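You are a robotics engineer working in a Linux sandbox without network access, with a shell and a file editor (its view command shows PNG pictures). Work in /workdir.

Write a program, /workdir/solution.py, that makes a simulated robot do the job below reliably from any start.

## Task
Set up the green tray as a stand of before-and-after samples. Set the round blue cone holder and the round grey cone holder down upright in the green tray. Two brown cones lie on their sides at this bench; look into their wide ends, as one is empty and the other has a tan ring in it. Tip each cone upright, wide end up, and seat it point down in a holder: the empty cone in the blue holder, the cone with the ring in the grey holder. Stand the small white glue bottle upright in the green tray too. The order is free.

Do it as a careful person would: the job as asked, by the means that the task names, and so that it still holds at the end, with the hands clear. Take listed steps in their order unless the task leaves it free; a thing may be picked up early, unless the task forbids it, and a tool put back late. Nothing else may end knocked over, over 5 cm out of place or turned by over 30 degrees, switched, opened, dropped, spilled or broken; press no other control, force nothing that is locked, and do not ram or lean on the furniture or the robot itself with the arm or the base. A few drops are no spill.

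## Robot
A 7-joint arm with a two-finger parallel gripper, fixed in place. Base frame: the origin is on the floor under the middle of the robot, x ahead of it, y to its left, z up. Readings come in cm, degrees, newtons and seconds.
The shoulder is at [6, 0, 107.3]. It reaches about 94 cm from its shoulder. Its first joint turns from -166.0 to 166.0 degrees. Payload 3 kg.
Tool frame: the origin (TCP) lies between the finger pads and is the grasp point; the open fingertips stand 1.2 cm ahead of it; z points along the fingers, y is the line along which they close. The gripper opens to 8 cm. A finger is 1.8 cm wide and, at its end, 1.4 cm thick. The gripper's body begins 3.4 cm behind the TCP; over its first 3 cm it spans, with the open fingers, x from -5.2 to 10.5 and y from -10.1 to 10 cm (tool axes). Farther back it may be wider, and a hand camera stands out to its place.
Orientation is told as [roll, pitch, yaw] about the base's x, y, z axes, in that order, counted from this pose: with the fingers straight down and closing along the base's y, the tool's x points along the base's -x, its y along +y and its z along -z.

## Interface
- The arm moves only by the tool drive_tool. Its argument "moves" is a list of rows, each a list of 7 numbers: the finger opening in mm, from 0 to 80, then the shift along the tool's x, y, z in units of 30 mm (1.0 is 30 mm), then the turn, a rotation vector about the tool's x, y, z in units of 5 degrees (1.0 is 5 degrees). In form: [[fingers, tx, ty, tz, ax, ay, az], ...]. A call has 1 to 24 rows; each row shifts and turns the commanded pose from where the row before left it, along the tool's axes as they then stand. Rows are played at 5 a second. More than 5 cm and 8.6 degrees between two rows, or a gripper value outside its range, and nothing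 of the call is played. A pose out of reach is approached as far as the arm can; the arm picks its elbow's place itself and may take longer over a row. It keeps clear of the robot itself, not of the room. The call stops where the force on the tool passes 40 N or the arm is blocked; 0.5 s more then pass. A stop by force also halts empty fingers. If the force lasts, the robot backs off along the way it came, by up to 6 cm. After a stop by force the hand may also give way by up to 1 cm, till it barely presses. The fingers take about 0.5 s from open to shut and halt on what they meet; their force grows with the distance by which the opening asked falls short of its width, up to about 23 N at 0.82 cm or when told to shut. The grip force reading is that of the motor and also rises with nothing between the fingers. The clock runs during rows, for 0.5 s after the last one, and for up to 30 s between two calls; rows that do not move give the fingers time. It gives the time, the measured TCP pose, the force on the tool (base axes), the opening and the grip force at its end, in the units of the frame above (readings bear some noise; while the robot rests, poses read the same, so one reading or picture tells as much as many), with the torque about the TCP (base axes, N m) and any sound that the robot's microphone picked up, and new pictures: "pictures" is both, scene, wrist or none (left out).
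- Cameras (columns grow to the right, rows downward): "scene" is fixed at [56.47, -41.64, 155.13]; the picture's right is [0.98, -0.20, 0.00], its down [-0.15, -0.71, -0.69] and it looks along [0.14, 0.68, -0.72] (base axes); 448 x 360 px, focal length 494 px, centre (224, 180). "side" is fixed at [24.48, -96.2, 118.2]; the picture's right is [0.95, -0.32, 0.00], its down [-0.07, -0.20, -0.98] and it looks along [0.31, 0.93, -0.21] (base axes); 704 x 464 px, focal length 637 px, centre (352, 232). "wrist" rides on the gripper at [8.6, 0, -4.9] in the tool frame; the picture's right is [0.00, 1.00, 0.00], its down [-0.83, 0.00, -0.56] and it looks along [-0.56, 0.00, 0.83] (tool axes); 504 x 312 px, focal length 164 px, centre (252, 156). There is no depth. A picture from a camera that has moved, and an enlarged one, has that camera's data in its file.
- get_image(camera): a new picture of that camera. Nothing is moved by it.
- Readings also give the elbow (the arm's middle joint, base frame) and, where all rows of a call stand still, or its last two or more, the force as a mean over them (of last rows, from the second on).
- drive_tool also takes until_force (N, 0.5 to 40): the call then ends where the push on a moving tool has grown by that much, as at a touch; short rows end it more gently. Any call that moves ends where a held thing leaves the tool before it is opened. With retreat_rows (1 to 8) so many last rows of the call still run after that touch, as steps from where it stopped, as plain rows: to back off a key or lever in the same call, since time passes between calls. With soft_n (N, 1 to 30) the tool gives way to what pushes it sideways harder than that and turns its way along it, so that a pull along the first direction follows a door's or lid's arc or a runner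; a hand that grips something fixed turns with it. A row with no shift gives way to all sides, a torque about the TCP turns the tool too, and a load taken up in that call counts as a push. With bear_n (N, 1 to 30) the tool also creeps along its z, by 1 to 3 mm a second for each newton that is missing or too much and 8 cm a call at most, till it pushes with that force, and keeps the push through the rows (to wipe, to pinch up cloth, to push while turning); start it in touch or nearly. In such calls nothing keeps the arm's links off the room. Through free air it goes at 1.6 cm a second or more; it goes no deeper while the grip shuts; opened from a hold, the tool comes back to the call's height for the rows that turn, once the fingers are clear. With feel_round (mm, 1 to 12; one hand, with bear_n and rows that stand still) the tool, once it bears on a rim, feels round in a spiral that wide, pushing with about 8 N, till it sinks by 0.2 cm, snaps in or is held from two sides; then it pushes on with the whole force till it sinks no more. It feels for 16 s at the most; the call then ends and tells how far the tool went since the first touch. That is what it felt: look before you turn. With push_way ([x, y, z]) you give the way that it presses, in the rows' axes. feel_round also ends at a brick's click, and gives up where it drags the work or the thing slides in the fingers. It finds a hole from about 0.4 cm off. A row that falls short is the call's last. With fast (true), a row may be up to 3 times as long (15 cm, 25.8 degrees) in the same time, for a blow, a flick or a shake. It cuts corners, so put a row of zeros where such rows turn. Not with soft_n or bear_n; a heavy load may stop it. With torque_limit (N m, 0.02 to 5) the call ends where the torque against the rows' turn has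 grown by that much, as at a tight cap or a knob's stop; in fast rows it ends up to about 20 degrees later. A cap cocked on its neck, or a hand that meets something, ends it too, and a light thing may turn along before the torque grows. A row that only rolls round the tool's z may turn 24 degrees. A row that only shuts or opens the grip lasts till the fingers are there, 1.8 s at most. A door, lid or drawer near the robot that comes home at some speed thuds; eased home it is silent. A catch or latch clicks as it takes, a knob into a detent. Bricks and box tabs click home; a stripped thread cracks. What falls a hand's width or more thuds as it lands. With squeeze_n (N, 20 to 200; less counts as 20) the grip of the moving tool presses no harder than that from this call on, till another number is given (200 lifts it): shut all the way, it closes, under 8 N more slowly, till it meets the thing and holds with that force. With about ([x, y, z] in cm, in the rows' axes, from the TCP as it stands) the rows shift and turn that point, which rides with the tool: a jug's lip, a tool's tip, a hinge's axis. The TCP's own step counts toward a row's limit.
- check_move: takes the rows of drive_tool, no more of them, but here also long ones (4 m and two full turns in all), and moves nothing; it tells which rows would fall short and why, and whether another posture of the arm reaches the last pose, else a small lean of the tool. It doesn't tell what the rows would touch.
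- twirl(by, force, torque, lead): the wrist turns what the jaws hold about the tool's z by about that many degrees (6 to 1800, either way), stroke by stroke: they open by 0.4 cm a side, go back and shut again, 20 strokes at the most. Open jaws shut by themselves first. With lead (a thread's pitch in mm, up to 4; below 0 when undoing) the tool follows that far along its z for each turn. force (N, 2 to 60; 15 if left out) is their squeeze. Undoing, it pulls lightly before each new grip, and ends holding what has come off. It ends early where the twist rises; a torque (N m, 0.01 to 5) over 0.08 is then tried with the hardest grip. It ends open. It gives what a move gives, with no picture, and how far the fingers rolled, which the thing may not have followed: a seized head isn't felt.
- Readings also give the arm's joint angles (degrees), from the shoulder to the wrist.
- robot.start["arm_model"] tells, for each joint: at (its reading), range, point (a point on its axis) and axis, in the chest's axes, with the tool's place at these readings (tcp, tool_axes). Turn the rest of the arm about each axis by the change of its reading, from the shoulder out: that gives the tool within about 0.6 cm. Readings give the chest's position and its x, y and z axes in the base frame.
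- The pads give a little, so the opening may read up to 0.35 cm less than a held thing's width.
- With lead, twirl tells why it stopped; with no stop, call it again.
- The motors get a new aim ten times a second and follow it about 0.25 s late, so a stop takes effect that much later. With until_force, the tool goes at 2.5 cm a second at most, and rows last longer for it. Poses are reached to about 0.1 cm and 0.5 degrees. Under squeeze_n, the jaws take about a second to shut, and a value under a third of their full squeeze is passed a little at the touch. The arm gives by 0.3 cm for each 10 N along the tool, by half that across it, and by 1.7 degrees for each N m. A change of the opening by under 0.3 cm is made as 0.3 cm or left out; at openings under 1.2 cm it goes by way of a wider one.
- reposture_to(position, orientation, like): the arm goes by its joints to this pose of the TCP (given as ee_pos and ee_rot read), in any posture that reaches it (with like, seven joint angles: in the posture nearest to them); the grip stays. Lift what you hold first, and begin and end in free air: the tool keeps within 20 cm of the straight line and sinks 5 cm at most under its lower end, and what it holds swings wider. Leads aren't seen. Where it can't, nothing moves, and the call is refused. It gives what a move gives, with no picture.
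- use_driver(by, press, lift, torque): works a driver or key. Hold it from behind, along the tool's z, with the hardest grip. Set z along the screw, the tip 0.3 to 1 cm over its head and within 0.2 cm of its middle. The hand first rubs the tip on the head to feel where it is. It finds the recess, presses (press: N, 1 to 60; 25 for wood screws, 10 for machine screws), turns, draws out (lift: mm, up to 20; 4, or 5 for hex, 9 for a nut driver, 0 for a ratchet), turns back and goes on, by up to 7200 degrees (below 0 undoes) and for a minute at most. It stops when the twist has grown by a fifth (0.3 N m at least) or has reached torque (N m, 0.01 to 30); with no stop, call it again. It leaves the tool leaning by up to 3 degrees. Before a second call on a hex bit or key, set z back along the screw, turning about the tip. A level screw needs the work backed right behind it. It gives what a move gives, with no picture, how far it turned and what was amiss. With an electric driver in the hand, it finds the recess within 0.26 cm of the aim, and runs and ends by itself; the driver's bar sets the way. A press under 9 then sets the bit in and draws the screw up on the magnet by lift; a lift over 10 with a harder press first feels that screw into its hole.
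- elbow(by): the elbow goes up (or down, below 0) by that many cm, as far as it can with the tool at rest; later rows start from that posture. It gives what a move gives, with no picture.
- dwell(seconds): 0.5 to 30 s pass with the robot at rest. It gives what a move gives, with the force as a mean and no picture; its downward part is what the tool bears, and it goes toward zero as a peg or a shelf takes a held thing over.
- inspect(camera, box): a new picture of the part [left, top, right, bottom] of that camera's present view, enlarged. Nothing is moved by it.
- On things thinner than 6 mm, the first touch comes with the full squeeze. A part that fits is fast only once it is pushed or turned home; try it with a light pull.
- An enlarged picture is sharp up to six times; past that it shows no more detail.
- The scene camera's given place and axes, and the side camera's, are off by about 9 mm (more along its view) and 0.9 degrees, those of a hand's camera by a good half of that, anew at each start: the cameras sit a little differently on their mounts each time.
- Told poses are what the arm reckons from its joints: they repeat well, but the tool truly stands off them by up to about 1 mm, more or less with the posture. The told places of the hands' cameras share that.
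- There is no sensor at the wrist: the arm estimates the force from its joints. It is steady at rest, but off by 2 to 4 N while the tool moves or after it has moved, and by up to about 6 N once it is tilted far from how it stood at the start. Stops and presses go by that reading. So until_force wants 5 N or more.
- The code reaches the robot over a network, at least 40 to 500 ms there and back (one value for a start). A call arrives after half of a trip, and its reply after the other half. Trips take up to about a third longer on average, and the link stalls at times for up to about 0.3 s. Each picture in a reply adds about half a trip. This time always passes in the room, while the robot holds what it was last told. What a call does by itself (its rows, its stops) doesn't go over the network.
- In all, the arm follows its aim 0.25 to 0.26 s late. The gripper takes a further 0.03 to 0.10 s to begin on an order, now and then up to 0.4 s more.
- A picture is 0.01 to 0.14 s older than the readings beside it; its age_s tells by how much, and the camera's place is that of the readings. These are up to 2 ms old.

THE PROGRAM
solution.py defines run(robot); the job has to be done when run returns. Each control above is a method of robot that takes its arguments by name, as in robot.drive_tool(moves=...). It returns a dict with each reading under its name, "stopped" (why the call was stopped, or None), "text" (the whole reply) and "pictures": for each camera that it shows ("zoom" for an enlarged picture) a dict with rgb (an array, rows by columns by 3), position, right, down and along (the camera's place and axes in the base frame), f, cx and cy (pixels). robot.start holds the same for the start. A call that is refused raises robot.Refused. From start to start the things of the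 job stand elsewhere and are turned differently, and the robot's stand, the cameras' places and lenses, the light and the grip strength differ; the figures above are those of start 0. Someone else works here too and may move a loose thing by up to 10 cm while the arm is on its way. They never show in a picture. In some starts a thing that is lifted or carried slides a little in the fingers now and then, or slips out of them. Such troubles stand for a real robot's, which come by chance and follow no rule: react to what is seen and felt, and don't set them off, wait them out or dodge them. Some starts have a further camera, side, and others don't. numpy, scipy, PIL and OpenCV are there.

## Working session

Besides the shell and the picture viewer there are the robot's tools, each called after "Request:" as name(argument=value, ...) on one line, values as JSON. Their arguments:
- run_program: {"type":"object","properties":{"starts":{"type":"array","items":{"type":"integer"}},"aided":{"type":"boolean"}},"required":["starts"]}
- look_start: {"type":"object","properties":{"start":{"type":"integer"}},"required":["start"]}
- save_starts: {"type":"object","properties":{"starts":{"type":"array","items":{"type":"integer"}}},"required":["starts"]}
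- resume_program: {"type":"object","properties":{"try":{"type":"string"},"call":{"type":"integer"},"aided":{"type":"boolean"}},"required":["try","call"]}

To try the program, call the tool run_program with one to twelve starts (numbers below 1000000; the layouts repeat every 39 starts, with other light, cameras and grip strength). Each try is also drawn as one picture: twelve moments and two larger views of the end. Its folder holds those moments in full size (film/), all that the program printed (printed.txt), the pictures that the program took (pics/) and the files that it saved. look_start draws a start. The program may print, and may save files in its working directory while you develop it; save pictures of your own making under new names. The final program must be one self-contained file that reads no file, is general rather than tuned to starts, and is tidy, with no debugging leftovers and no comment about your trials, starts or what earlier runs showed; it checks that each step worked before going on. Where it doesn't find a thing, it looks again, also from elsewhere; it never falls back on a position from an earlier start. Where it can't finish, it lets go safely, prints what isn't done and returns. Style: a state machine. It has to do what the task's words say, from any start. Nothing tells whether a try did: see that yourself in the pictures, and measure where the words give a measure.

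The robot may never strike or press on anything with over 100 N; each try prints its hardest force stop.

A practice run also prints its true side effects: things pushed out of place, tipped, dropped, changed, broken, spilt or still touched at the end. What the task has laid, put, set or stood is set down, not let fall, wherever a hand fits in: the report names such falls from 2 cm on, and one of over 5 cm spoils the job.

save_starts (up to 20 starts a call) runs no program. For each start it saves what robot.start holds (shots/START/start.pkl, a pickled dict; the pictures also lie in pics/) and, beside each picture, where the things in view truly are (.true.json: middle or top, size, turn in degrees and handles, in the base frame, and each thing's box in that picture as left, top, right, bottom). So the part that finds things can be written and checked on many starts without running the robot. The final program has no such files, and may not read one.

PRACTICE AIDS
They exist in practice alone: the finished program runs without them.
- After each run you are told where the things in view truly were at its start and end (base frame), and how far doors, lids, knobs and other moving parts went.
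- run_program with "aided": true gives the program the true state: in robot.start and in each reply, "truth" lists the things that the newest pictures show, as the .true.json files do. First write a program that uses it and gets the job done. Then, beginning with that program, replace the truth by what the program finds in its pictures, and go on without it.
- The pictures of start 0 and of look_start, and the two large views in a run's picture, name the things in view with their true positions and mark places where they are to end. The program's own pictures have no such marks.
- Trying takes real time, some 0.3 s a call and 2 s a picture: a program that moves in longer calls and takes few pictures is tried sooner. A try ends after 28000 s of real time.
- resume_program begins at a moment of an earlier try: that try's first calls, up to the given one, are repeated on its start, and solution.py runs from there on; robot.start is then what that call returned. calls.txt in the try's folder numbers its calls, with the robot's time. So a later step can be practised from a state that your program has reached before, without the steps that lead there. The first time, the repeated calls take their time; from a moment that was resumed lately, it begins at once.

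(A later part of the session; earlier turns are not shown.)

Request:
run_program(starts=[348,349,350,351,352,353,354,355,356,357,358,359], aided=false)

```text
start 348: the program ran to its end; ended at 509 s after 238 calls; force stops 0; side effects: glue tipped; picture: runs/040_start348/film.png
truly, at the start (base frame, cm): cone holder middle [34.5, 86.4, 77.6], turned -110.0 degrees; green packing tray top [13.0, 66.0, 75.4], turned 0.0 degrees; cone holder middle [33.0, 56.0, 77.6], turned 0.0 degrees; brown cone middle [45.2, 54.6, 76.8], turned 75.0 degrees; blue cone holder top [34.5, 86.4, 75.5], turned -110.0 degrees; finished cone middle [7.6, 58.7, 77.2], turned 175.0 degrees; grey cone holder top [33.0, 56.0, 75.5], turned 0.0 degrees; glue bottle middle [58.2, 68.5, 80.4], turned -16.0 degrees
truly, at the end (base frame, cm): cone holder middle [13.0, 74.2, 78.0], turned 27.0 degrees; green packing tray top [13.0, 66.0, 75.4], turned 0.0 degrees; cone holder middle [18.3, 59.9, 78.0], turned -38.0 degrees; brown cone middle [13.0, 74.2, 80.8], turned 147.0 degrees; blue cone holder top [13.0, 74.2, 75.9], turned 27.0 degrees; finished cone middle [18.3, 59.9, 80.8], turned -98.0 degrees; grey cone holder top [18.3, 59.9, 75.9], turned -38.0 degrees; glue bottle middle [46.5, 80.1, 76.0], turned -34.0 degrees; tan ring middle [74.0, 56.6, 77.1], turned -74.0 degrees; tan ring middle [73.6, 58.5, 77.5], turned -117.0 degrees; tan ring middle [74.6, 53.6, 75.8], turned 169.0 degrees; tan ring middle [74.0, 63.5, 77.3], turned -169.0 degrees; tan ring middle [74.3, 63.9, 75.8], turned -62.0 degrees
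The glue bottle slipped out of the fingers.
The glue bottle slipped out of the fingers.
The glue bottle slipped out of the fingers.
Not in place: glue bottle

start 349: the program ran to its end; ended at 268 s after 153 calls; force stops 0; side effects: none; picture: runs/040_start349/film.png
truly, at the start (base frame, cm): cone holder middle [38.3, 74.7, 77.6], turned -46.0 degrees; green packing tray top [13.0, 66.0, 75.4], turned 0.0 degrees; cone holder middle [33.0, 56.0, 77.6], turned 0.0 degrees; brown cone middle [45.2, 54.6, 76.8], turned 75.0 degrees; blue cone holder top [38.3, 74.7, 75.5], turned -46.0 degrees; finished cone middle [7.6, 58.7, 77.2], turned 175.0 degrees; grey cone holder top [33.0, 56.0, 75.5], turned 0.0 degrees; glue bottle middle [60.7, 71.1, 80.4], turned -140.0 degrees; green packing tray middle [13.0, 66.0, 77.5], turned 0.0 degrees
truly, at the end (base frame, cm): cone holder middle [13.0, 57.7, 78.0], turned -35.0 degrees; green packing tray top [13.0, 66.0, 75.4], turned 0.0 degrees; cone holder middle [13.0, 74.0, 78.0], turned 84.0 degrees; brown cone middle [13.0, 57.7, 80.8], turned 145.0 degrees; blue cone holder top [13.0, 57.7, 75.9], turned -35.0 degrees; finished cone middle [13.0, 74.0, 80.8], turned 144.0 degrees; grey cone holder top [13.0, 74.0, 75.9], turned 84.0 degrees; glue bottle middle [18.5, 65.7, 80.8], turned -107.0 degrees; green packing tray middle [13.0, 66.0, 77.5], turned 0.0 degrees; black backpack middle [-14.2, 74.6, 82.5], turned 0.0 degrees; tied cable coil middle [4.0, 91.5, 75.8], turned -60.0 degrees; orange box middle [10.0, 105.7, 117.0], turned 6.0 degrees; marker pen middle [-2.5, 104.2, 115.4], turned -4.0 degrees; blue label box middle [19.5, 106.5, 115.9], turned 6.0 degrees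; marker pen middle [32.5, 103.8, 115.4], turned 3.0 degrees
The blue holder slipped out of the fingers.
The stand of samples is set up.

start 350: the program ran to its end; ended at 295 s after 173 calls; force stops 0; side effects: glue tipped; glue was dropped, not set down; glue bottle was let fall 10 cm into its place; picture: runs/040_start350/film.png
truly, at the start (base frame, cm): cone holder middle [48.0, 80.6, 77.6], turned 73.0 degrees; green packing tray top [13.0, 66.0, 75.4], turned 0.0 degrees; cone holder middle [33.0, 56.0, 77.6], turned 0.0 degrees; brown cone middle [45.2, 54.6, 76.8], turned 75.0 degrees; blue cone holder top [48.0, 80.6, 75.5], turned 73.0 degrees; finished cone middle [7.6, 58.7, 77.2], turned 175.0 degrees; grey cone holder top [33.0, 56.0, 75.5], turned 0.0 degrees; glue bottle middle [61.7, 62.5, 80.4], turned 70.0 degrees; green packing tray middle [13.0, 66.0, 77.5], turned 0.0 degrees; backpack strap middle [-11.2, 48.6, 67.6]; black backpack middle [-14.2, 74.6, 82.5], turned 0.0 degrees
truly, at the end (base frame, cm): cone holder middle [12.9, 74.3, 78.0], turned 85.0 degrees; green packing tray top [13.0, 66.0, 75.4], turned 0.0 degrees; cone holder middle [18.7, 57.9, 78.0], turned -43.0 degrees; brown cone middle [12.9, 74.3, 80.8], turned 145.0 degrees; blue cone holder top [12.9, 74.3, 75.9], turned 85.0 degrees; finished cone middle [18.7, 57.9, 80.8], turned -103.0 degrees; grey cone holder top [18.7, 57.9, 75.9], turned -43.0 degrees; glue bottle middle [66.5, 57.0, 76.0], turned 29.0 degrees; tan ring middle [74.0, 56.6, 77.1], turned -74.0 degrees; tan ring middle [73.6, 58.5, 77.5], turned -117.0 degrees; tan ring middle [74.6, 53.6, 75.8], turned 169.0 degrees; tan ring middle [74.0, 63.5, 77.3],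 turned -169.0 degrees; tan ring middle [74.3, 63.9, 75.8], turned -62.0 degrees
truly, parts that move: drill feed lever turns from 0 (shut) to 75 (open) degrees: -0 at the start, -0 to -0 on the way, -0 at the end
The glue bottle slipped out of the fingers.
Not in place: glue bottle

start 351: the program ran to its end; ended at 244 s after 132 calls; force stops 0; side effects: none; picture: runs/040_start351/film.png
truly, at the start (base frame, cm): cone holder middle [92.5, 20.8, 77.6], turned -44.0 degrees; green packing tray top [53.3, 32.1, 75.4], turned -47.0 degrees; cone holder middle [80.0, 23.6, 77.6], turned 64.0 degrees; brown cone middle [70.6, 6.6, 76.8], turned 30.0 degrees; blue cone holder top [92.5, 20.8, 75.5], turned -44.0 degrees; finished cone middle [44.3, 31.1, 77.2], turned 128.0 degrees; grey cone holder top [80.0, 23.6, 75.5], turned 64.0 degrees; glue bottle middle [96.2, 8.8, 80.4], turned 178.0 degrees
truly, at the end (base frame, cm): cone holder middle [57.1, 28.1, 78.0], turned 84.0 degrees; green packing tray top [53.3, 32.1, 75.4], turned -47.0 degrees; cone holder middle [55.4, 41.8, 78.0], turned 105.0 degrees; brown cone middle [57.1, 28.1, 80.8], turned -156.0 degrees; blue cone holder top [57.1, 28.1, 75.9], turned 84.0 degrees; finished cone middle [55.4, 41.8, 80.8], turned 165.0 degrees; grey cone holder top [55.4, 41.8, 75.9], turned 105.0 degrees; glue bottle middle [47.3, 26.4, 80.8], turned 8.0 degrees; green packing tray middle [53.3, 32.1, 77.5], turned -47.0 degrees; black backpack middle [42.7, 62.8, 82.5], turned -45.0 degrees; tied cable coil middle [67.5, 61.9, 75.8], turned -105.0 degrees
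The stand of samples is set up.

start 352: the program ran to its end; ended at 474 s after 272 calls; force stops 0; side effects: none; picture: runs/040_start352/film.png
truly, at the start (base frame, cm): cone holder middle [32.9, 81.1, 77.6], turned -172.0 degrees; green packing tray top [13.0, 71.0, 75.4], turned 0.0 degrees; cone holder middle [33.0, 61.0, 77.6], turned 0.0 degrees; brown cone middle [45.2, 59.6, 76.8], turned 75.0 degrees; blue cone holder top [32.9, 81.1, 75.5], turned -172.0 degrees; finished cone middle [7.6, 63.7, 77.2], turned 175.0 degrees; grey cone holder top [33.0, 61.0, 75.5], turned 0.0 degrees; glue bottle middle [50.5, 79.1, 80.4], turned -26.0 degrees
truly, at the end (base frame, cm): cone holder middle [13.0, 62.6, 78.0], turned 87.0 degrees; green packing tray top [13.0, 71.0, 75.4], turned 0.0 degrees; cone holder middle [7.4, 79.2, 78.0], turned -92.0 degrees; brown cone middle [10.7, 62.6, 82.4], turned 117.0 degrees; blue cone holder top [13.0, 62.6, 75.9], turned 87.0 degrees; finished cone middle [7.4, 79.2, 80.8], turned -152.0 degrees; grey cone holder top [7.4, 79.2, 75.9], turned -92.0 degrees; glue bottle middle [18.5, 79.1, 80.8], turned -17.0 degrees; drill switch middle [-42.0, 62.8, 106.4], turned to -12.0 degrees (shut -12.0, open 12.0); drill quill middle [-42.0, 68.0, 102.0], slid to -0.0 (shut 0.0, open 4.6); drill feed lever middle [-35.3, 73.7, 111.5], turned to -0.0 degrees (shut 0.0, open 75.0); drill chuck middle [-42.0, 68.0, 95.0], turned to 0.0 degrees (shut 0.0, open 360.0); black backpack middle [-14.2, 79.6, 82.5], turned 0.0 degrees; backpack strap middle [-11.2, 53.6, 67.6]; backpack strap middle [-19.7, 53.5, 64.6]
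truly, parts that move: drill feed lever turns from 0 (shut) to 75 (open) degrees: -0 at the start, -0 to -0 on the way, -0 at the end; drill switch turns from -12 (shut) to 12 (open) degrees: -12 at the start, -12 to -12 on the way, -12 at the end; drill quill slides from 0 (shut) to 46 (open) mm: -0 at the start, -0 to -0 on the way, -0 at the end; drill chuck turns from 0 (shut) to 360 (open) degrees: 0 at the start, 0 to 0 on the way, 0 at the end
The grey holder slipped out of the fingers.
The empty cone slipped out of the fingers.
The empty cone is not to be found.
The blue holder is not to be found.
The empty cone is not to be found.
Not in place: blue holder, empty cone

start 353: the program ran to its end; ended at 286 s after 131 calls; force stops 0; side effects: none; picture: runs/040_start353/film.png
truly, at the start (base frame, cm): cone holder middle [37.1, 75.2, 77.6], turned 98.0 degrees; green packing tray top [13.0, 66.0, 75.4], turned 0.0 degrees; cone holder middle [33.0, 56.0, 77.6], turned 0.0 degrees; brown cone middle [45.2, 54.6, 76.8], turned 75.0 degrees; blue cone holder top [37.1, 75.2, 75.5], turned 98.0 degrees; finished cone middle [7.6, 58.7, 77.2], turned 175.0 degrees; grey cone holder top [33.0, 56.0, 75.5], turned 0.0 degrees; glue bottle middle [48.7, 64.5, 80.4], turned -42.0 degrees
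truly, at the end (base frame, cm): cone holder middle [13.0, 74.3, 78.0], turned 84.0 degrees; green packing tray top [13.0, 66.0, 75.4], turned 0.0 degrees; cone holder middle [18.6, 57.9, 78.0], turned 137.0 degrees; brown cone middle [13.0, 74.3, 80.8], turned 144.0 degrees; blue cone holder top [13.0, 74.3, 75.9], turned 84.0 degrees; finished cone middle [18.6, 57.9, 80.8], turned -103.0 degrees; grey cone holder top [18.6, 57.9, 75.9], turned 137.0 degrees; glue bottle middle [7.3, 66.0, 80.8], turned 19.0 degrees; green packing tray middle [13.0, 66.0, 77.5], turned 0.0 degrees; black backpack middle [-14.2, 74.6, 82.5], turned 0.0 degrees; tied cable coil middle [4.0, 91.5, 75.8], turned -60.0 degrees; orange box middle [10.0, 105.7, 117.0], turned 6.0 degrees; marker pen middle [-2.5, 104.2, 115.4], turned -4.0 degrees; blue label box middle [19.5, 106.5, 115.9], turned 6.0 degrees; marker pen middle [32.5, 103.8, 115.4], turned 3.0 degrees
The stand of samples is set up.

start 354: the program ran to its end; ended at 219 s after 123 calls; force stops 0; side effects: none; picture: runs/040_start354/film.png
truly, at the start (base frame, cm): cone holder middle [83.9, 21.8, 77.6], turned -107.0 degrees; green packing tray top [55.8, 37.5, 75.4], turned -45.0 degrees; cone holder middle [61.4, 16.6, 77.6], turned -32.0 degrees; brown cone middle [70.6, 6.7, 76.8], turned 30.0 degrees; blue cone holder top [83.9, 21.8, 75.5], turned -107.0 degrees; finished cone middle [46.9, 36.2, 77.2], turned 130.0 degrees; grey cone holder top [61.4, 16.6, 75.5], turned -32.0 degrees; glue bottle middle [93.5, 11.6, 80.4], turned 81.0 degrees
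truly, at the end (base frame, cm): cone holder middle [61.6, 43.2, 78.0], turned -81.0 degrees; green packing tray top [55.9, 37.5, 75.4], turned -45.0 degrees; cone holder middle [54.1, 27.6, 78.0], turned -89.0 degrees; brown cone middle [61.6, 43.2, 80.8], turned 99.0 degrees; blue cone holder top [61.6, 43.2, 75.9], turned -81.0 degrees; finished cone middle [54.1, 27.6, 80.8], turned -149.0 degrees; grey cone holder top [54.1, 27.6, 75.9], turned -89.0 degrees; glue bottle middle [60.0, 32.8, 80.8], turned -32.0 degrees; green packing tray middle [55.9, 37.5, 77.5], turned -45.0 degrees; black backpack middle [42.7, 62.8, 82.5], turned -45.0 degrees; tied cable coil middle [67.5, 61.9, 75.8], turned -105.0 degrees; orange box middle [81.8, 67.7, 117.0], turned -39.0 degrees; marker pen middle [71.9, 75.5, 115.4], turned -49.0 degrees; blue label box middle [89.1, 61.6, 115.9], turned -39.0 degrees; marker pen middle [96.4, 50.5, 115.4], turned -42.0 degrees
The stand of samples is set up.

start 355: the program ran to its end; ended at 250 s after 129 calls; force stops 0; side effects: none; picture: runs/040_start355/film.png
truly, at the start (base frame, cm): cone holder middle [83.9, 33.6, 77.6], turned 0.0 degrees; green packing tray top [55.9, 37.5, 75.4], turned -45.0 degrees; cone holder middle [74.0, 23.8, 77.6], turned 149.0 degrees; brown cone middle [70.6, 6.6, 76.8], turned 30.0 degrees; blue cone holder top [83.9, 33.6, 75.5], turned 0.0 degrees; finished cone middle [46.9, 36.1, 77.2], turned 130.0 degrees; grey cone holder top [74.0, 23.8, 75.5], turned 149.0 degrees; glue bottle middle [95.9, 7.1, 80.4], turned 28.0 degrees; green packing tray middle [55.9, 37.5, 77.5], turned -45.0 degrees
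truly, at the end (base frame, cm): cone holder middle [50.1, 31.7, 78.0], turned -144.0 degrees; green packing tray top [55.9, 37.5, 75.4], turned -45.0 degrees; cone holder middle [61.5, 43.2, 78.0], turned 158.0 degrees; brown cone middle [50.1, 31.7, 80.8], turned 96.0 degrees; blue cone holder top [50.1, 31.7, 75.9], turned -144.0 degrees; finished cone middle [61.5, 43.2, 80.8], turned 98.0 degrees; grey cone holder top [61.5, 43.2, 75.9], turned 158.0 degrees; glue bottle middle [59.6, 33.6, 80.8], turned -180.0 degrees; green packing tray middle [55.9, 37.5, 77.5], turned -45.0 degrees; black backpack middle [42.7, 62.8, 82.5], turned -45.0 degrees; tied cable coil middle [67.5, 61.9, 75.8], turned -105.0 degrees; blue label box middle [89.1, 61.5, 115.9], turned -39.0 degrees; marker pen middle [96.4, 50.4, 115.4], turned -42.0 degrees
truly, parts that move: drill feed lever turns from 0 (shut) to 75 (open) degrees: -0 at the start, -0 to -0 on the way, -0 at the end
The stand of samples is set up.

start 356: the program ran to its end; ended at 248 s after 131 calls; force stops 0; side effects: none; picture: runs/040_start356/film.png
truly, at the start (base frame, cm): cone holder middle [92.8, 22.0, 77.6], turned 95.0 degrees; green packing tray top [59.3, 41.6, 75.4], turned -46.0 degrees; cone holder middle [67.2, 23.1, 77.6], turned -46.0 degrees; brown cone middle [77.7, 13.7, 76.8], turned 30.0 degrees; blue cone holder top [92.8, 22.0, 75.5], turned 95.0 degrees; finished cone middle [50.2, 40.4, 77.2], turned 129.0 degrees; grey cone holder top [67.2, 23.1, 75.5], turned -46.0 degrees; glue bottle middle [90.2, 4.5, 80.4], turned 27.0 degrees; green packing tray middle [59.3, 41.6, 77.5], turned -46.0 degrees
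truly, at the end (base frame, cm): cone holder middle [59.3, 41.8, 78.0], turned 158.0 degrees; green packing tray top [59.3, 41.6, 75.4], turned -46.0 degrees; cone holder middle [61.1, 51.5, 78.0], turned -17.0 degrees; brown cone middle [59.3, 41.8, 80.8], turned 98.0 degrees; blue cone holder top [59.3, 41.8, 75.9], turned 158.0 degrees; finished cone middle [61.1, 51.5, 80.8], turned 163.0 degrees; grey cone holder top [61.1, 51.5, 75.9], turned -17.0 degrees; glue bottle middle [53.3, 35.9, 80.8], turned 58.0 degrees; green packing tray middle [59.3, 41.6, 77.5], turned -46.0 degrees; black backpack middle [49.8, 69.9, 82.5], turned -45.0 degrees; tied cable coil middle [74.6, 68.9, 75.8], turned -105.0 degrees; marker pen middle [79.0, 82.5, 115.4], turned -49.0 degrees; drill feed lever middle [30.7, 80.6, 111.5], turned to -0.0 degrees (shut 0.0, open 75.0)
truly, parts that move: drill feed lever turns from 0 (shut) to 75 (open) degrees: -0 at the start, -0 to -0 on the way, -0 at the end
The stand of samples is set up.

start 357: the program ran to its end; ended at 232 s after 131 calls; force stops 0; side effects: none; picture: runs/040_start357/film.png
truly, at the start (base frame, cm): cone holder middle [55.6, 71.5, 77.6], turned 10.0 degrees; green packing tray top [17.9, 69.0, 75.4], turned 84.0 degrees; cone holder middle [43.3, 69.0, 77.6], turned 160.0 degrees; brown cone middle [45.2, 54.6, 76.8], turned 75.0 degrees; blue cone holder top [55.6, 71.5, 75.5], turned 10.0 degrees; finished cone middle [24.6, 62.9, 77.2], turned -101.0 degrees; grey cone holder top [43.3, 69.0, 75.5], turned 160.0 degrees; glue bottle middle [63.8, 51.1, 80.4], turned 0.0 degrees; green packing tray middle [17.9, 69.0, 77.5], turned 84.0 degrees
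truly, at the end (base frame, cm): cone holder middle [26.1, 67.9, 78.0], turned -46.0 degrees; cone holder middle [9.7, 69.8, 78.0], turned -154.0 degrees; brown cone middle [26.1, 67.9, 80.8], turned 134.0 degrees; blue cone holder top [26.1, 67.9, 75.9], turned -46.0 degrees; finished cone middle [9.7, 69.8, 80.8], turned -154.0 degrees; grey cone holder top [9.7, 69.8, 75.9], turned -154.0 degrees; glue bottle middle [17.9, 68.9, 80.8], turned -149.0 degrees; black backpack middle [-14.2, 74.6, 82.5], turned 0.0 degrees; green packing tray middle [17.9, 69.0, 77.5], turned 84.0 degrees; tied cable coil middle [4.0, 91.5, 75.8], turned -60.0 degrees; backpack strap middle [-11.2, 48.6, 67.6]; white rag middle [1.9, 104.4, 78.8], its own corners [[-6.7, 103.1, 79.1], [-0.9, 112.3, 79.1], [10.6, 105.4, 79.1], [4.1, 97.9, 75.1]], 90% lying open; blue label box middle [19.5, 106.5, 115.9], turned 6.0 degrees
The stand of samples is set up.

start 358: the program ran to its end; ended at 282 s after 160 calls; force stops 0; side effects: none; picture: runs/040_start358/film.png
truly, at the start (base frame, cm): cone holder middle [36.7, 79.4, 77.6], turned -148.0 degrees; green packing tray top [13.0, 66.0, 75.4], turned 0.0 degrees; cone holder middle [33.0, 56.0, 77.6], turned 0.0 degrees; brown cone middle [45.2, 54.6, 76.8], turned 75.0 degrees; blue cone holder top [36.7, 79.4, 75.5], turned -148.0 degrees; finished cone middle [7.6, 58.7, 77.2], turned 175.0 degrees; grey cone holder top [33.0, 56.0, 75.5], turned 0.0 degrees; glue bottle middle [65.3, 65.3, 80.4], turned 57.0 degrees; green packing tray middle [13.0, 66.0, 77.5], turned 0.0 degrees
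truly, at the end (base frame, cm): cone holder middle [13.0, 57.4, 78.0], turned 91.0 degrees; green packing tray top [13.0, 66.0, 75.4], turned 0.0 degrees; cone holder middle [13.1, 74.1, 78.0], turned 82.0 degrees; brown cone middle [13.0, 57.4, 80.8], turned 151.0 degrees; blue cone holder top [13.0, 57.4, 75.9], turned 91.0 degrees; finished cone middle [13.1, 74.1, 80.8], turned -158.0 degrees; grey cone holder top [13.1, 74.1, 75.9], turned 82.0 degrees; glue bottle middle [18.6, 65.9, 80.8], turned -140.0 degrees; green packing tray middle [13.0, 66.0, 77.5], turned 0.0 degrees; black backpack middle [-14.2, 74.6, 82.5], turned 0.0 degrees; tied cable coil middle [4.0, 91.5, 75.8], turned -60.0 degrees; marker pen middle [-2.5, 104.2, 115.4], turned -4.0 degrees; orange box middle [10.0, 105.7, 117.0], turned 6.0 degrees; blue label box middle [19.5, 106.5, 115.9], turned 6.0 degrees; drill feed lever middle [-35.3, 68.7, 111.5], turned to -0.0 degrees (shut 0.0, open 75.0)
truly, parts that move: drill feed lever turns from 0 (shut) to 75 (open) degrees: -0 at the start, -0 to -0 on the way, -0 at the end
The stand of samples is set up.

start 359: the program ran to its end; ended at 303 s after 145 calls; force stops 0; side effects: none; picture: runs/040_start359/film.png
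truly, at the start (base frame, cm): cone holder middle [96.2, 13.6, 77.6], turned -27.0 degrees; green packing tray top [55.9, 37.5, 75.4], turned -45.0 degrees; cone holder middle [62.9, 16.3, 77.6], turned -45.0 degrees; brown cone middle [70.6, 6.6, 76.8], turned 30.0 degrees; blue cone holder top [96.2, 13.6, 75.5], turned -27.0 degrees; finished cone middle [46.9, 36.1, 77.2], turned 130.0 degrees; grey cone holder top [62.9, 16.3, 75.5], turned -45.0 degrees; glue bottle middle [87.0, -0.8, 80.4], turned 148.0 degrees; black backpack middle [42.7, 62.8, 82.5], turned -45.0 degrees; green packing tray middle [55.9, 37.5, 77.5], turned -45.0 degrees; backpack strap middle [26.4, 42.3, 67.6]; drill feed lever middle [23.6, 73.5, 111.5], turned to -0.0 degrees (shut 0.0, open 75.0); drill chuck middle [14.8, 74.2, 95.0], turned to 0.0 degrees (shut 0.0, open 360.0); backpack strap middle [20.3, 48.2, 64.6]; tied cable coil middle [67.5, 61.9, 75.8], turned -105.0 degrees
truly, at the end (base frame, cm): cone holder middle [61.8, 43.3, 78.0], turned -23.0 degrees; green packing tray top [55.9, 37.5, 75.4], turned -45.0 degrees; cone holder middle [54.0, 27.8, 78.0], turned -91.0 degrees; brown cone middle [61.8, 43.3, 80.8], turned 98.0 degrees; blue cone holder top [61.8, 43.3, 75.9], turned -23.0 degrees; finished cone middle [54.0, 27.8, 80.8], turned -151.0 degrees; grey cone holder top [54.0, 27.8, 75.9], turned -91.0 degrees; glue bottle middle [51.9, 41.6, 80.8], turned -73.0 degrees; green packing tray middle [55.9, 37.5, 77.5], turned -45.0 degrees; black backpack middle [42.7, 62.8, 82.5], turned -45.0 degrees; tied cable coil middle [67.5, 61.9, 75.8], turned -105.0 degrees; marker pen middle [71.9, 75.4, 115.4], turned -49.0 degrees; orange box middle [81.8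, 67.7, 117.0], turned -39.0 degrees; blue label box middle [89.1, 61.5, 115.9], turned -39.0 degrees; marker pen middle [96.4, 50.4, 115.4], turned -42.0 degrees; drill feed lever middle [23.6, 73.5, 111.5], turned to -0.0 degrees (shut 0.0, open 75.0)
truly, parts that move: drill feed lever turns from 0 (shut) to 75 (open) degrees: -0 at the start, -0 to -0 on the way, -0 at the end; drill chuck turns from 0 (shut) to 360 (open) degrees: 0 at the start, 0 to 0 on the way, 0 at the end
The stand of samples is set up.
```

```bash
cd /workdir && cat v/show.sh; for s in 348 350; do echo == $s; grep -n -i -A400 "plan .*glue" runs/040_start$s/dev.txt | cut -c1-220 | head -90; done
```

```text
# compact view of a dev log
grep -v -E "^(grasp    -> CARRY|approach -> GRASP|carry    -> CARRY|      touch|      find|      ring |      check)" $1 | sed -E 's/ q \[.*//; s/ cpu=[0-9.]+//; s/  +/ /g; s/ t=[0-9]+//; s/ op [0-9.]+$//' | cut -c1-${2:-130} | awk '/^(identify|review|search)/{i=1;print $1,$2,$3,$4;next} /^(plan|survey)/{i=0} !(i&&/^ (green|grey|blue|glue|ring|empty) [a-z]+ \[/)'
== 348
64:plan     -> APPROACH t=244 cpu=1.8 pic=30 M213/280 glue bottle final=1 | r86.0 a53 z82.5 tilt38 to-7 | r74.3 a85 z82.9 tilt38 to0
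65-approach -> GRASP    t=261 cpu=0.4 pic=31 M213/280  op 7.97 q [  43   44    9   91  -45   10 -136]
66-grasp    -> CARRY    t=273 cpu=0.2 pic=32 M213/280 op 1.50
67-      slid 0.57 0.7
68-      STOP stopped in row 4: the held thing left the tool; the commanded pose is now the measured one [-1.0, 0.2, 0.5]
69-      travel FAILED r74.3 a85 z85.0 tilt39 to11 from r85.9 a53 z92.2 tilt38 to-7
70-carry    -> CARRY    t=276 cpu=0.5 pic=33 M213/280  op 0.00 q [  42   56   15   70  -38   21 -148]
71-carry    -> PLAN     t=282 cpu=0.0 pic=33 M213/280  op 8.00 q [  41   54   16   70  -38   22 -148]
72:plan     -> SEARCH   t=282 cpu=0.0 pic=33 M213/280 glue bottle final=1 | r85.9 a53 z82.5 tilt38 to-7 | r74.3 a85 z83.5 tilt39 to11
73-      find glue bottle True 
74-search   -> PLAN     t=296 cpu=4.5 pic=35 M213/280 [-0.17 -0.5  -0.57 -0.43  0.33 -0.65] 2660
75-      green tray [12.91 65.99 77.5 ] 
76-      blue holder [34.04 71.63 77.6 ] 
77-      grey holder [18.32 59.82 78.  ] 
78-      empty cone [45.2  54.64 76.75] 
79-      ring cone [18.34 59.82 80.76] 
80-      glue bottle [58.73 68.38 80.4 ] 
81:plan     -> APPROACH t=296 cpu=2.0 pic=35 M213/280 glue bottle final=1 | r86.1 a52 z82.5 tilt38 to-5 | r74.3 a85 z82.9 tilt38 to0
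82-approach -> GRASP    t=315 cpu=0.3 pic=36 M213/280  op 8.00 q [  37   45   15   90  -50   11 -136]
83-grasp    -> CARRY    t=327 cpu=0.3 pic=37 M213/280 op 1.47
84-      slid 0.76 1.1
85-      STOP stopped in row 9: the held thing left the tool; the commanded pose is now the measured one [0.2, 1.4, 1.6]
86-      travel FAILED r74.4 a85 z85.1 tilt39 to3 from r83.3 a60 z92.8 tilt38 to-4
87-carry    -> CARRY    t=332 cpu=0.6 pic=38 M213/280  op 0.00 q [  41   52   23   79  -49   18 -145]
88-carry    -> PLAN     t=337 cpu=0.0 pic=38 M213/280  op 7.97 q [  40   50   25   79  -48   20 -146]
89:plan     -> SEARCH   t=337 cpu=0.0 pic=38 M213/280 glue bottle final=1 | r85.9 a53 z82.5 tilt38 to-5 | r74.4 a85 z83.6 tilt39 to3
90-      find glue bottle True 
91-search   -> PLAN     t=352 cpu=5.5 pic=40 M213/280 [-0.17 -0.5  -0.57 -0.43  0.33 -0.65] 2660
92-      green tray [12.91 65.99 77.5 ] 
93-      blue holder [34.04 71.63 77.6 ] 
94-      grey holder [18.32 59.82 78.  ] 
95-      empty cone [45.2  54.64 76.75] 
96-      ring cone [18.34 59.82 80.76] 
97-      glue bottle [51.99 70.97 80.4 ] 
98:plan     -> APPROACH t=352 cpu=2.0 pic=40 M213/280 glue bottle final=1 | r84.4 a57 z82.5 tilt38 to0 | r74.3 a85 z82.9 tilt38 to0
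99-approach -> GRASP    t=364 cpu=0.3 pic=41 M213/280  op 7.97 q [ 49  41   6  98 -22   3  17]
100-grasp    -> CARRY    t=376 cpu=0.2 pic=42 M213/280 op 1.47
101-      slid 0.22 0.6
102-      STOP stopped in row 11: the held thing left the tool; the commanded pose is now the measured one [-2.0, 4.9, 1.9]
103-      travel FAILED r74.1 a85 z84.5 tilt39 to3 from r81.1 a66 z96.0 tilt38 to1
104-carry    -> CARRY    t=381 cpu=0.5 pic=43 M213/280  op 0.00 q [ 54  42  12  89 -22  12  14]
105-carry    -> PLAN     t=386 cpu=0.0 pic=43 M213/280  op 7.94 q [ 54  40  13  89 -21  14  13]
106:plan     -> SEARCH   t=386 cpu=0.0 pic=43 M213/280 glue bottle final=1 | r84.3 a57 z82.5 tilt38 to0 | r74.1 a85 z83.0 tilt39 to3
107-      find glue bottle True 
108-search   -> PLAN     t=395 cpu=4.6 pic=45 M213/280 [-0.17 -0.5  -0.57 -0.43  0.33 -0.65] 2660
109-      green tray [12.91 65.99 77.5 ] 
110-      blue holder [34.04 71.63 77.6 ] 
111-      grey holder [18.32 59.82 78.  ] 
112-      empty cone [45.2  54.64 76.75] 
113-      ring cone [18.34 59.82 80.76] 
114-      glue bottle [47.1  80.56 75.56] 
115-plan     -> APPROACH t=395 cpu=1.3 pic=45 M213/280 blue holder final=1 | r76.9 a69 z78.7 tilt0 to-81 | r74.5 a85 z79.1 tilt0 to-180
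116-approach -> GRASP    t=412 cpu=0.3 pic=46 M213/280  op 7.94 q [  47   59   38   62  -34   69 -121]
117-grasp    -> CARRY    t=424 cpu=0.3 pic=47 M213/280 op 5.31
118-carry    -> CARRY    t=430 cpu=0.5 pic=48 M213/280  op 5.31 q [  55   66   45   72  -47   61 -163]
119-carry    -> PLACE    t=432 cpu=0.3 pic=49 M213/280  op 5.31 q [  55   66   45   71  -48   61 -163]
120-      touch z=79.05 [0.1, 3.2, -0.4]
121-place    -> PLAN     t=438 cpu=0.2 pic=50 M213/280  op 8.00 q [  53   58   49   73  -44   68 -165]
122-plan     -> APPROACH t=438 cpu=1.0 pic=50 M213/280 empty cone final=1 | r68.4 a51 z79.4 tilt39 to84 | r73.4 a85 z85.9 tilt40 to3
123-approach -> GRASP    t=446 cpu=0.3 pic=51 M213/280  op 8.00 q [  -6   57   54   93   -5   54 -146]
124-grasp    -> CARRY    t=458 cpu=0.2 pic=52 M213/280 op 6.98
125-carry    -> CARRY    t=466 cpu=0.4 pic=53 M213/280  op 6.98 q [  52   41   31  102  -76    8 -126]
126-      track blue holder HIDDEN 
127-carry    -> PLACE    t=468 cpu=0.2 pic=54 M213/280  op 6.98 q [  51   41   31  102  -75    8 -127]
128-      touch z=85.86 [0.1, 0.2, 3.4]
129-place    -> PLAN     t=476 cpu=0.2 pic=55 M213/280  op 7.97 q [  52   27   24  116  -82    0 -115]
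130-plan     -> REVIEW   t=476 cpu=0.8 pic=55 M213/280 
131-      track glue bottle HIDDEN 
132-review   -> PLAN     t=492 cpu=0.5 pic=57 M213/280 [-0.17 -0.5  -0.57 -0.43  0.33 -0.65] 2660
133-      green tray [12.96 65.97 77.5 ] 
134-      blue holder [12.91 74.29 78.  ] 
135-      grey holder [18.32 59.82 78.  ] 
136-      empty cone [12.85 74.23 80.72] 
137-      ring cone [18.39 59.85 80.76] 
138-      glue bottle [47.1  80.56 75.56] 
139-plan     -> SEARCH   t=492 cpu=0.0 pic=57 M213/280 
140-      find glue bottle True 
141-search   -> PLAN     t=507 cpu=35.6 pic=62 M218/280 [-0.17 -0.5  -0.57 -0.43  0.33 -0.65] 2660
142-      green tray [12.96 65.97 77.5 ] 
143-      blue holder [12.91 74.29 78.  ] 
144-      grey holder [18.32 59.82 78.  ] 
145-      empty cone [12.85 74.23 80.72] 
146-      ring cone [18.39 59.85 80.76] 
147-      glue bottle [46.54 80.07 76.15] 
148-plan     -> LEAVE    t=507 cpu=0.8 pic=62 M218/280 
149-leave    -> None     t=507 cpu=0.0 pic=62 M218/280 
== 350
45:plan     -> APPROACH t=177 cpu=2.1 pic=26 M212/279 glue bottle final=1 | r83.5 a48 z82.5 tilt26 to-22 | r65.9 a89 z82.9 tilt26 to90
46-      UNTWIST [ 82.  14.   2. 100.  -1.  66.   1.]
47-approach -> GRASP    t=190 cpu=0.3 pic=27 M212/279  op 8.00 q [ 65  44 -18  85   1  29  27]
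48-grasp    -> CARRY    t=200 cpu=0.2 pic=28 M212/279 op 1.45
49-      STOP stopped in row 5: the held thing left the tool; the commanded pose is now the measured one [1.0, -0.2, -1.5]
50-      travel FAILED r65.9 a89 z84.4 tilt26 to86 from r82.6 a50 z91.9 tilt26 to-18
51-carry    -> CARRY    t=202 cpu=0.8 pic=29 M212/279  op 0.00 q [ 62  51 -14  74   3  32  18]
52-carry    -> PLAN     t=206 cpu=0.0 pic=29 M212/279  op 8.00 q [ 62  49 -14  74   3  34  18]
53:plan     -> SEARCH   t=206 cpu=0.0 pic=29 M212/279 glue bottle final=1 | r83.5 a48 z82.5 tilt26 to-22 | r65.9 a89 z82.9 tilt26 to86
54-      find glue bottle True 
55-search   -> PLAN     t=213 cpu=4.5 pic=31 M212/279 [-0.37 -0.2   0.67  0.45 -0.22 -0.27] 2695
56-      green tray [13.03 65.94 77.5 ] 
57-      blue holder [39.14 68.46 77.6 ] 
58-      grey holder [18.84 57.85 78.  ] 
59-      empty cone [45.26 54.57 76.75] 
60-      ring cone [18.91 57.92 80.74] 
61-      glue bottle [66.72 56.88 76.15] 
62-plan     -> APPROACH t=213 cpu=1.9 pic=31 M212/279 blue holder final=1 | r76.1 a64 z78.7 tilt0 to13 | r74.5 a85 z79.1 tilt0 to0
63-approach -> GRASP    t=224 cpu=0.3 pic=32 M212/279  op 8.00 q [ 62  50   3  68  -3  62 -10]
64-grasp    -> CARRY    t=233 cpu=0.2 pic=33 M212/279 op 5.25
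65-carry    -> CARRY    t=238 cpu=0.5 pic=34 M212/279  op 5.25 q [81 55  5 74 -5 51  0]
66-carry    -> PLACE    t=240 cpu=0.3 pic=35 M212/279  op 5.25 q [81 55  5 74 -5 51  0]
67-      touch z=79.03 [-1.5, 1.9, -2.5]
68-place    -> PLAN     t=245 cpu=0.2 pic=36 M212/279  op 8.00 q [80 46  6 75 -5 59  0]
69-plan     -> APPROACH t=245 cpu=1.1 pic=36 M212/279 empty cone final=1 | r68.4 a51 z79.4 tilt45 to92 | r73.4 a85 z85.9 tilt32 to1
70-approach -> GRASP    t=252 cpu=0.3 pic=37 M212/279  op 8.00 q [30 49  5 78 40 75 11]
71-grasp    -> CARRY    t=260 cpu=0.1 pic=38 M212/279 op 6.95
72-carry    -> CARRY    t=266 cpu=0.4 pic=39 M212/279  op 6.88 q [ 80  33   4 108  -6   7   2]
73-      slid 1.51 8.8
74-carry    -> CARRY    t=268 cpu=0.4 pic=40 M212/279  op 6.85 q [ 68  34  17 109   2   5  -4]
75-carry    -> PLACE    t=270 cpu=0.3 pic=41 M212/279  op 6.85 q [ 68  34  18 109   2   5  -5]
76-      touch z=86.04 [-0.9, -1.2, -0.1]
77-place    -> PLAN     t=277 cpu=0.2 pic=42 M212/279  op 7.95 q [ 57  24  27 123   4   2  -7]
78-plan     -> REVIEW   t=277 cpu=0.7 pic=42 M212/279 
79-      track glue bottle HIDDEN 
80-review   -> PLAN     t=284 cpu=0.3 pic=44 M212/279 [-0.37 -0.2   0.67  0.45 -0.22 -0.27] 2695
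81-      green tray [13.05 65.95 77.5 ] 
82-      blue holder [12.98 74.06 78.  ] 
83-      grey holder [18.84 57.85 78.  ] 
84-      empty cone [12.99 74.17 80.72] 
85-      ring cone [18.84 57.75 80.71] 
86-      glue bottle [66.72 56.88 76.15] 
87-plan     -> SEARCH   t=284 cpu=0.0 pic=44 M212/279 
88-      find glue bottle True 
89-search   -> PLAN     t=295 cpu=29.8 pic=49 M213/279 [-0.37 -0.2   0.67  0.45 -0.22 -0.27] 2695
90-      green tray [13.05 65.95 77.5 ] 
91-      blue holder [12.98 74.06 78.  ] 
92-      grey holder [18.84 57.85 78.  ] 
93-      empty cone [12.99 74.17 80.72] 
94-      ring cone [18.84 57.75 80.71] 
95-      glue bottle [66.81 56.79 76.15] 
96-plan     -> LEAVE    t=295 cpu=0.6 pic=49 M213/279 
97-leave    -> None     t=295 cpu=0.0 pic=49 M213/279 
```

```bash
cd /workdir && cut -c1-200 runs/040_start352/dev.txt | grep -v "^      [a-z]* [a-z]* \[" | head -100
```

```text
[('RLIMIT_AS', (-1, -1)), ('RLIMIT_CPU', (-1, -1)), ('RLIMIT_DATA', (-1, -1)), ('RLIMIT_RSS', (-1, -1))]
survey   -> IDENTIFY t=27 cpu=41.4 pic=7 M202/208 [-0.13 -0.7   0.12 -0.39 -0.1   0.22] 2474
      ring first cone -0.6976931
      ring second cone 0.57118845
identify -> PLAN     t=69 cpu=2.2 pic=9 M224/233 [-0.13 -0.67  0.14 -0.32 -0.1   0.22] 2474
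plan     -> APPROACH t=69 cpu=4.4 pic=9 M234/258 grey holder final=1 | r66.8 a66 z78.9 tilt24 to159 | r79.1 a89 z79.3 tilt24 to45
approach -> GRASP    t=78 cpu=0.3 pic=10 M234/258  op 7.99 q [  53   63   22   46  -11   95 -157]
grasp    -> CARRY    t=87 cpu=0.3 pic=11 M234/258 op 5.78
      STOP stopped in row 4: the held thing left the tool; the commanded pose is now the measured one [-1.7, 0.7, 1.9]
      travel FAILED r79.1 a89 z80.8 tilt24 to45 from r67.2 a67 z88.4 tilt24 to156
carry    -> CARRY    t=90 cpu=0.5 pic=12 M234/258  op 0.53 q [  49   51   23   70   -8   84 -152]
carry    -> PLAN     t=94 cpu=0.0 pic=12 M234/258  op 7.99 q [  49   48   24   69   -8   88 -152]
plan     -> SEARCH   t=94 cpu=0.0 pic=12 M234/258 grey holder final=1 | r66.8 a66 z78.9 tilt24 to159 | r79.1 a89 z79.3 tilt24 to45
      find grey holder True 
search   -> PLAN     t=105 cpu=3.5 pic=14 M234/258 [-0.13 -0.67  0.14 -0.32 -0.1   0.22] 2474
plan     -> APPROACH t=105 cpu=4.4 pic=14 M236/258 grey holder final=1 | r67.0 a66 z78.9 tilt24 to144 | r79.1 a89 z79.3 tilt24 to45
approach -> GRASP    t=123 cpu=0.5 pic=15 M236/258  op 7.99 q [  44   61   33   56  -14   89 -141]
grasp    -> CARRY    t=132 cpu=0.2 pic=16 M236/258 op 5.78
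carry    -> CARRY    t=138 cpu=0.6 pic=17 M236/258  op 5.78 q [ 70  60  23  75  -1  32 -52]
carry    -> PLACE    t=139 cpu=0.2 pic=18 M236/258  op 5.78 q [ 70  60  23  76  -1  31 -52]
      touch z=79.30 [-2.9, 2.5, 0.0]
place    -> PLAN     t=144 cpu=0.2 pic=19 M236/258  op 7.99 q [ 63  46  27  88   1  34 -54]
plan     -> APPROACH t=144 cpu=1.4 pic=19 M236/258 glue bottle final=1 | r90.6 a61 z82.5 tilt50 to7 | r80.0 a81 z82.9 tilt50 to0
approach -> GRASP    t=150 cpu=0.2 pic=20 M236/258  op 7.99 q [ 49  52  17  88  17  -9 -32]
grasp    -> CARRY    t=160 cpu=0.2 pic=21 M236/258 op 1.45
      slid 0.76 0.2
carry    -> CARRY    t=165 cpu=0.6 pic=22 M236/258  op 1.45 q [ 82  55   4  92  20 -18 -18]
carry    -> PLACE    t=167 cpu=0.5 pic=23 M236/258  op 1.45 q [ 81  54   4  93  20 -19 -18]
      touch z=82.91 [-1.3, -0.1, 0.6]
place    -> PLAN     t=173 cpu=0.3 pic=24 M236/258  op 7.99 q [ 77  37   9 117  19 -26 -17]
plan     -> APPROACH t=173 cpu=0.9 pic=24 M236/258 ring cone final=1 | r68.0 a88 z79.8 tilt31 to124 | r78.5 a88 z85.8 tilt55 to60
approach -> GRASP    t=178 cpu=0.2 pic=25 M236/258  op 7.99 q [ 68  61  20  52   5  90 -19]
grasp    -> CARRY    t=187 cpu=0.2 pic=26 M236/258 op 7.03
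carry    -> CARRY    t=192 cpu=0.3 pic=27 M236/258  op 7.03 q [ 44  62  53  84  14  34 -89]
carry    -> PLACE    t=193 cpu=0.3 pic=28 M236/258  op 7.03 q [ 43  62  54  84  14  34 -90]
      touch z=85.72 [-2.1, 2.2, 3.5]
place    -> PLAN     t=201 cpu=0.2 pic=29 M236/258  op 7.99 q [ 31  60  56  92  14  37 -94]
plan     -> APPROACH t=201 cpu=1.0 pic=29 M236/258 blue holder final=1 | r85.3 a72 z78.9 tilt24 to-34 | r63.3 a84 z79.3 tilt24 to-165
approach -> GRASP    t=207 cpu=0.3 pic=30 M236/258  op 7.99 q [  58   56   26   69  -49   47 -117]
grasp    -> CARRY    t=216 cpu=0.2 pic=31 M236/258 op 6.01
carry    -> CARRY    t=224 cpu=0.5 pic=32 M236/258  op 5.97 q [ 74  48  16  85 -23  72 -14]
carry    -> PLACE    t=225 cpu=0.2 pic=33 M236/258  op 5.97 q [ 74  48  16  85 -23  72 -14]
      touch z=79.34 [-2.1, 1.0, 0.4]
place    -> PLAN     t=230 cpu=0.2 pic=34 M236/258  op 7.99 q [ 77  49  17  70 -22  86 -16]
plan     -> APPROACH t=230 cpu=0.2 pic=34 M236/258 empty cone final=1 | r72.3 a53 z79.4 tilt45 to90 | r61.8 a84 z85.9 tilt32 to3
approach -> GRASP    t=237 cpu=0.2 pic=35 M236/258  op 7.99 q [31 55 10 68 36 75 17]
grasp    -> CARRY    t=246 cpu=0.1 pic=36 M236/258 op 7.00
carry    -> CARRY    t=252 cpu=0.3 pic=37 M236/258  op 6.83 q [ 73  18   9 133  -8  -3   2]
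      slid 1.90 10.9
      STOP stopped in row 6: the held thing left the tool; the commanded pose is now the measured one [-0.7, 0.0, 2.9]
      travel FAILED r61.6 a84 z92.4 tilt32 to-15 from r61.7 a84 z92.4 tilt32 to-15
carry    -> CARRY    t=254 cpu=0.4 pic=38 M236/258  op 1.62 q [104  19 -24 131 -30   1  24]
carry    -> PLAN     t=258 cpu=0.0 pic=38 M236/258  op 7.99 q [103  16 -22 131 -29   3  22]
plan     -> SEARCH   t=258 cpu=0.0 pic=38 M236/258 empty cone final=1 | r72.3 a53 z79.4 tilt45 to90 | r61.6 a84 z86.2 tilt32 to-15
      find empty cone False 
      find empty cone False 
      find empty cone False 
      find empty cone False 
search   -> PLAN     t=323 cpu=38.5 pic=53 M251/258 [-0.13 -0.67  0.14 -0.32 -0.1   0.22] 2474
plan     -> REVIEW   t=323 cpu=0.0 pic=53 M251/258 
      find blue holder False 
      track blue holder GONE 
review   -> PLAN     t=352 cpu=1.0 pic=55 M251/258 [-0.13 -0.67  0.14 -0.32 -0.1   0.22] 2474
plan     -> SEARCH   t=352 cpu=0.0 pic=55 M251/258 
      find blue holder False 
      find blue holder False 
      find blue holder False 
      find blue holder False 
search   -> PLAN     t=405 cpu=7.2 pic=70 M251/258 [-0.13 -0.67  0.14 -0.32 -0.1   0.22] 2474
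plan     -> SEARCH   t=405 cpu=0.0 pic=70 M251/258 
      find empty cone False 
      find empty cone False 
      find empty cone False 
      find empty cone False 
search   -> PLAN     t=474 cpu=39.9 pic=85 M267/267 [-0.13 -0.67  0.14 -0.32 -0.1   0.22] 2474
plan     -> LEAVE    t=474 cpu=0.0 pic=85 M267/267 
leave    -> None     t=474 cpu=0.0 pic=85 M267/267 
```

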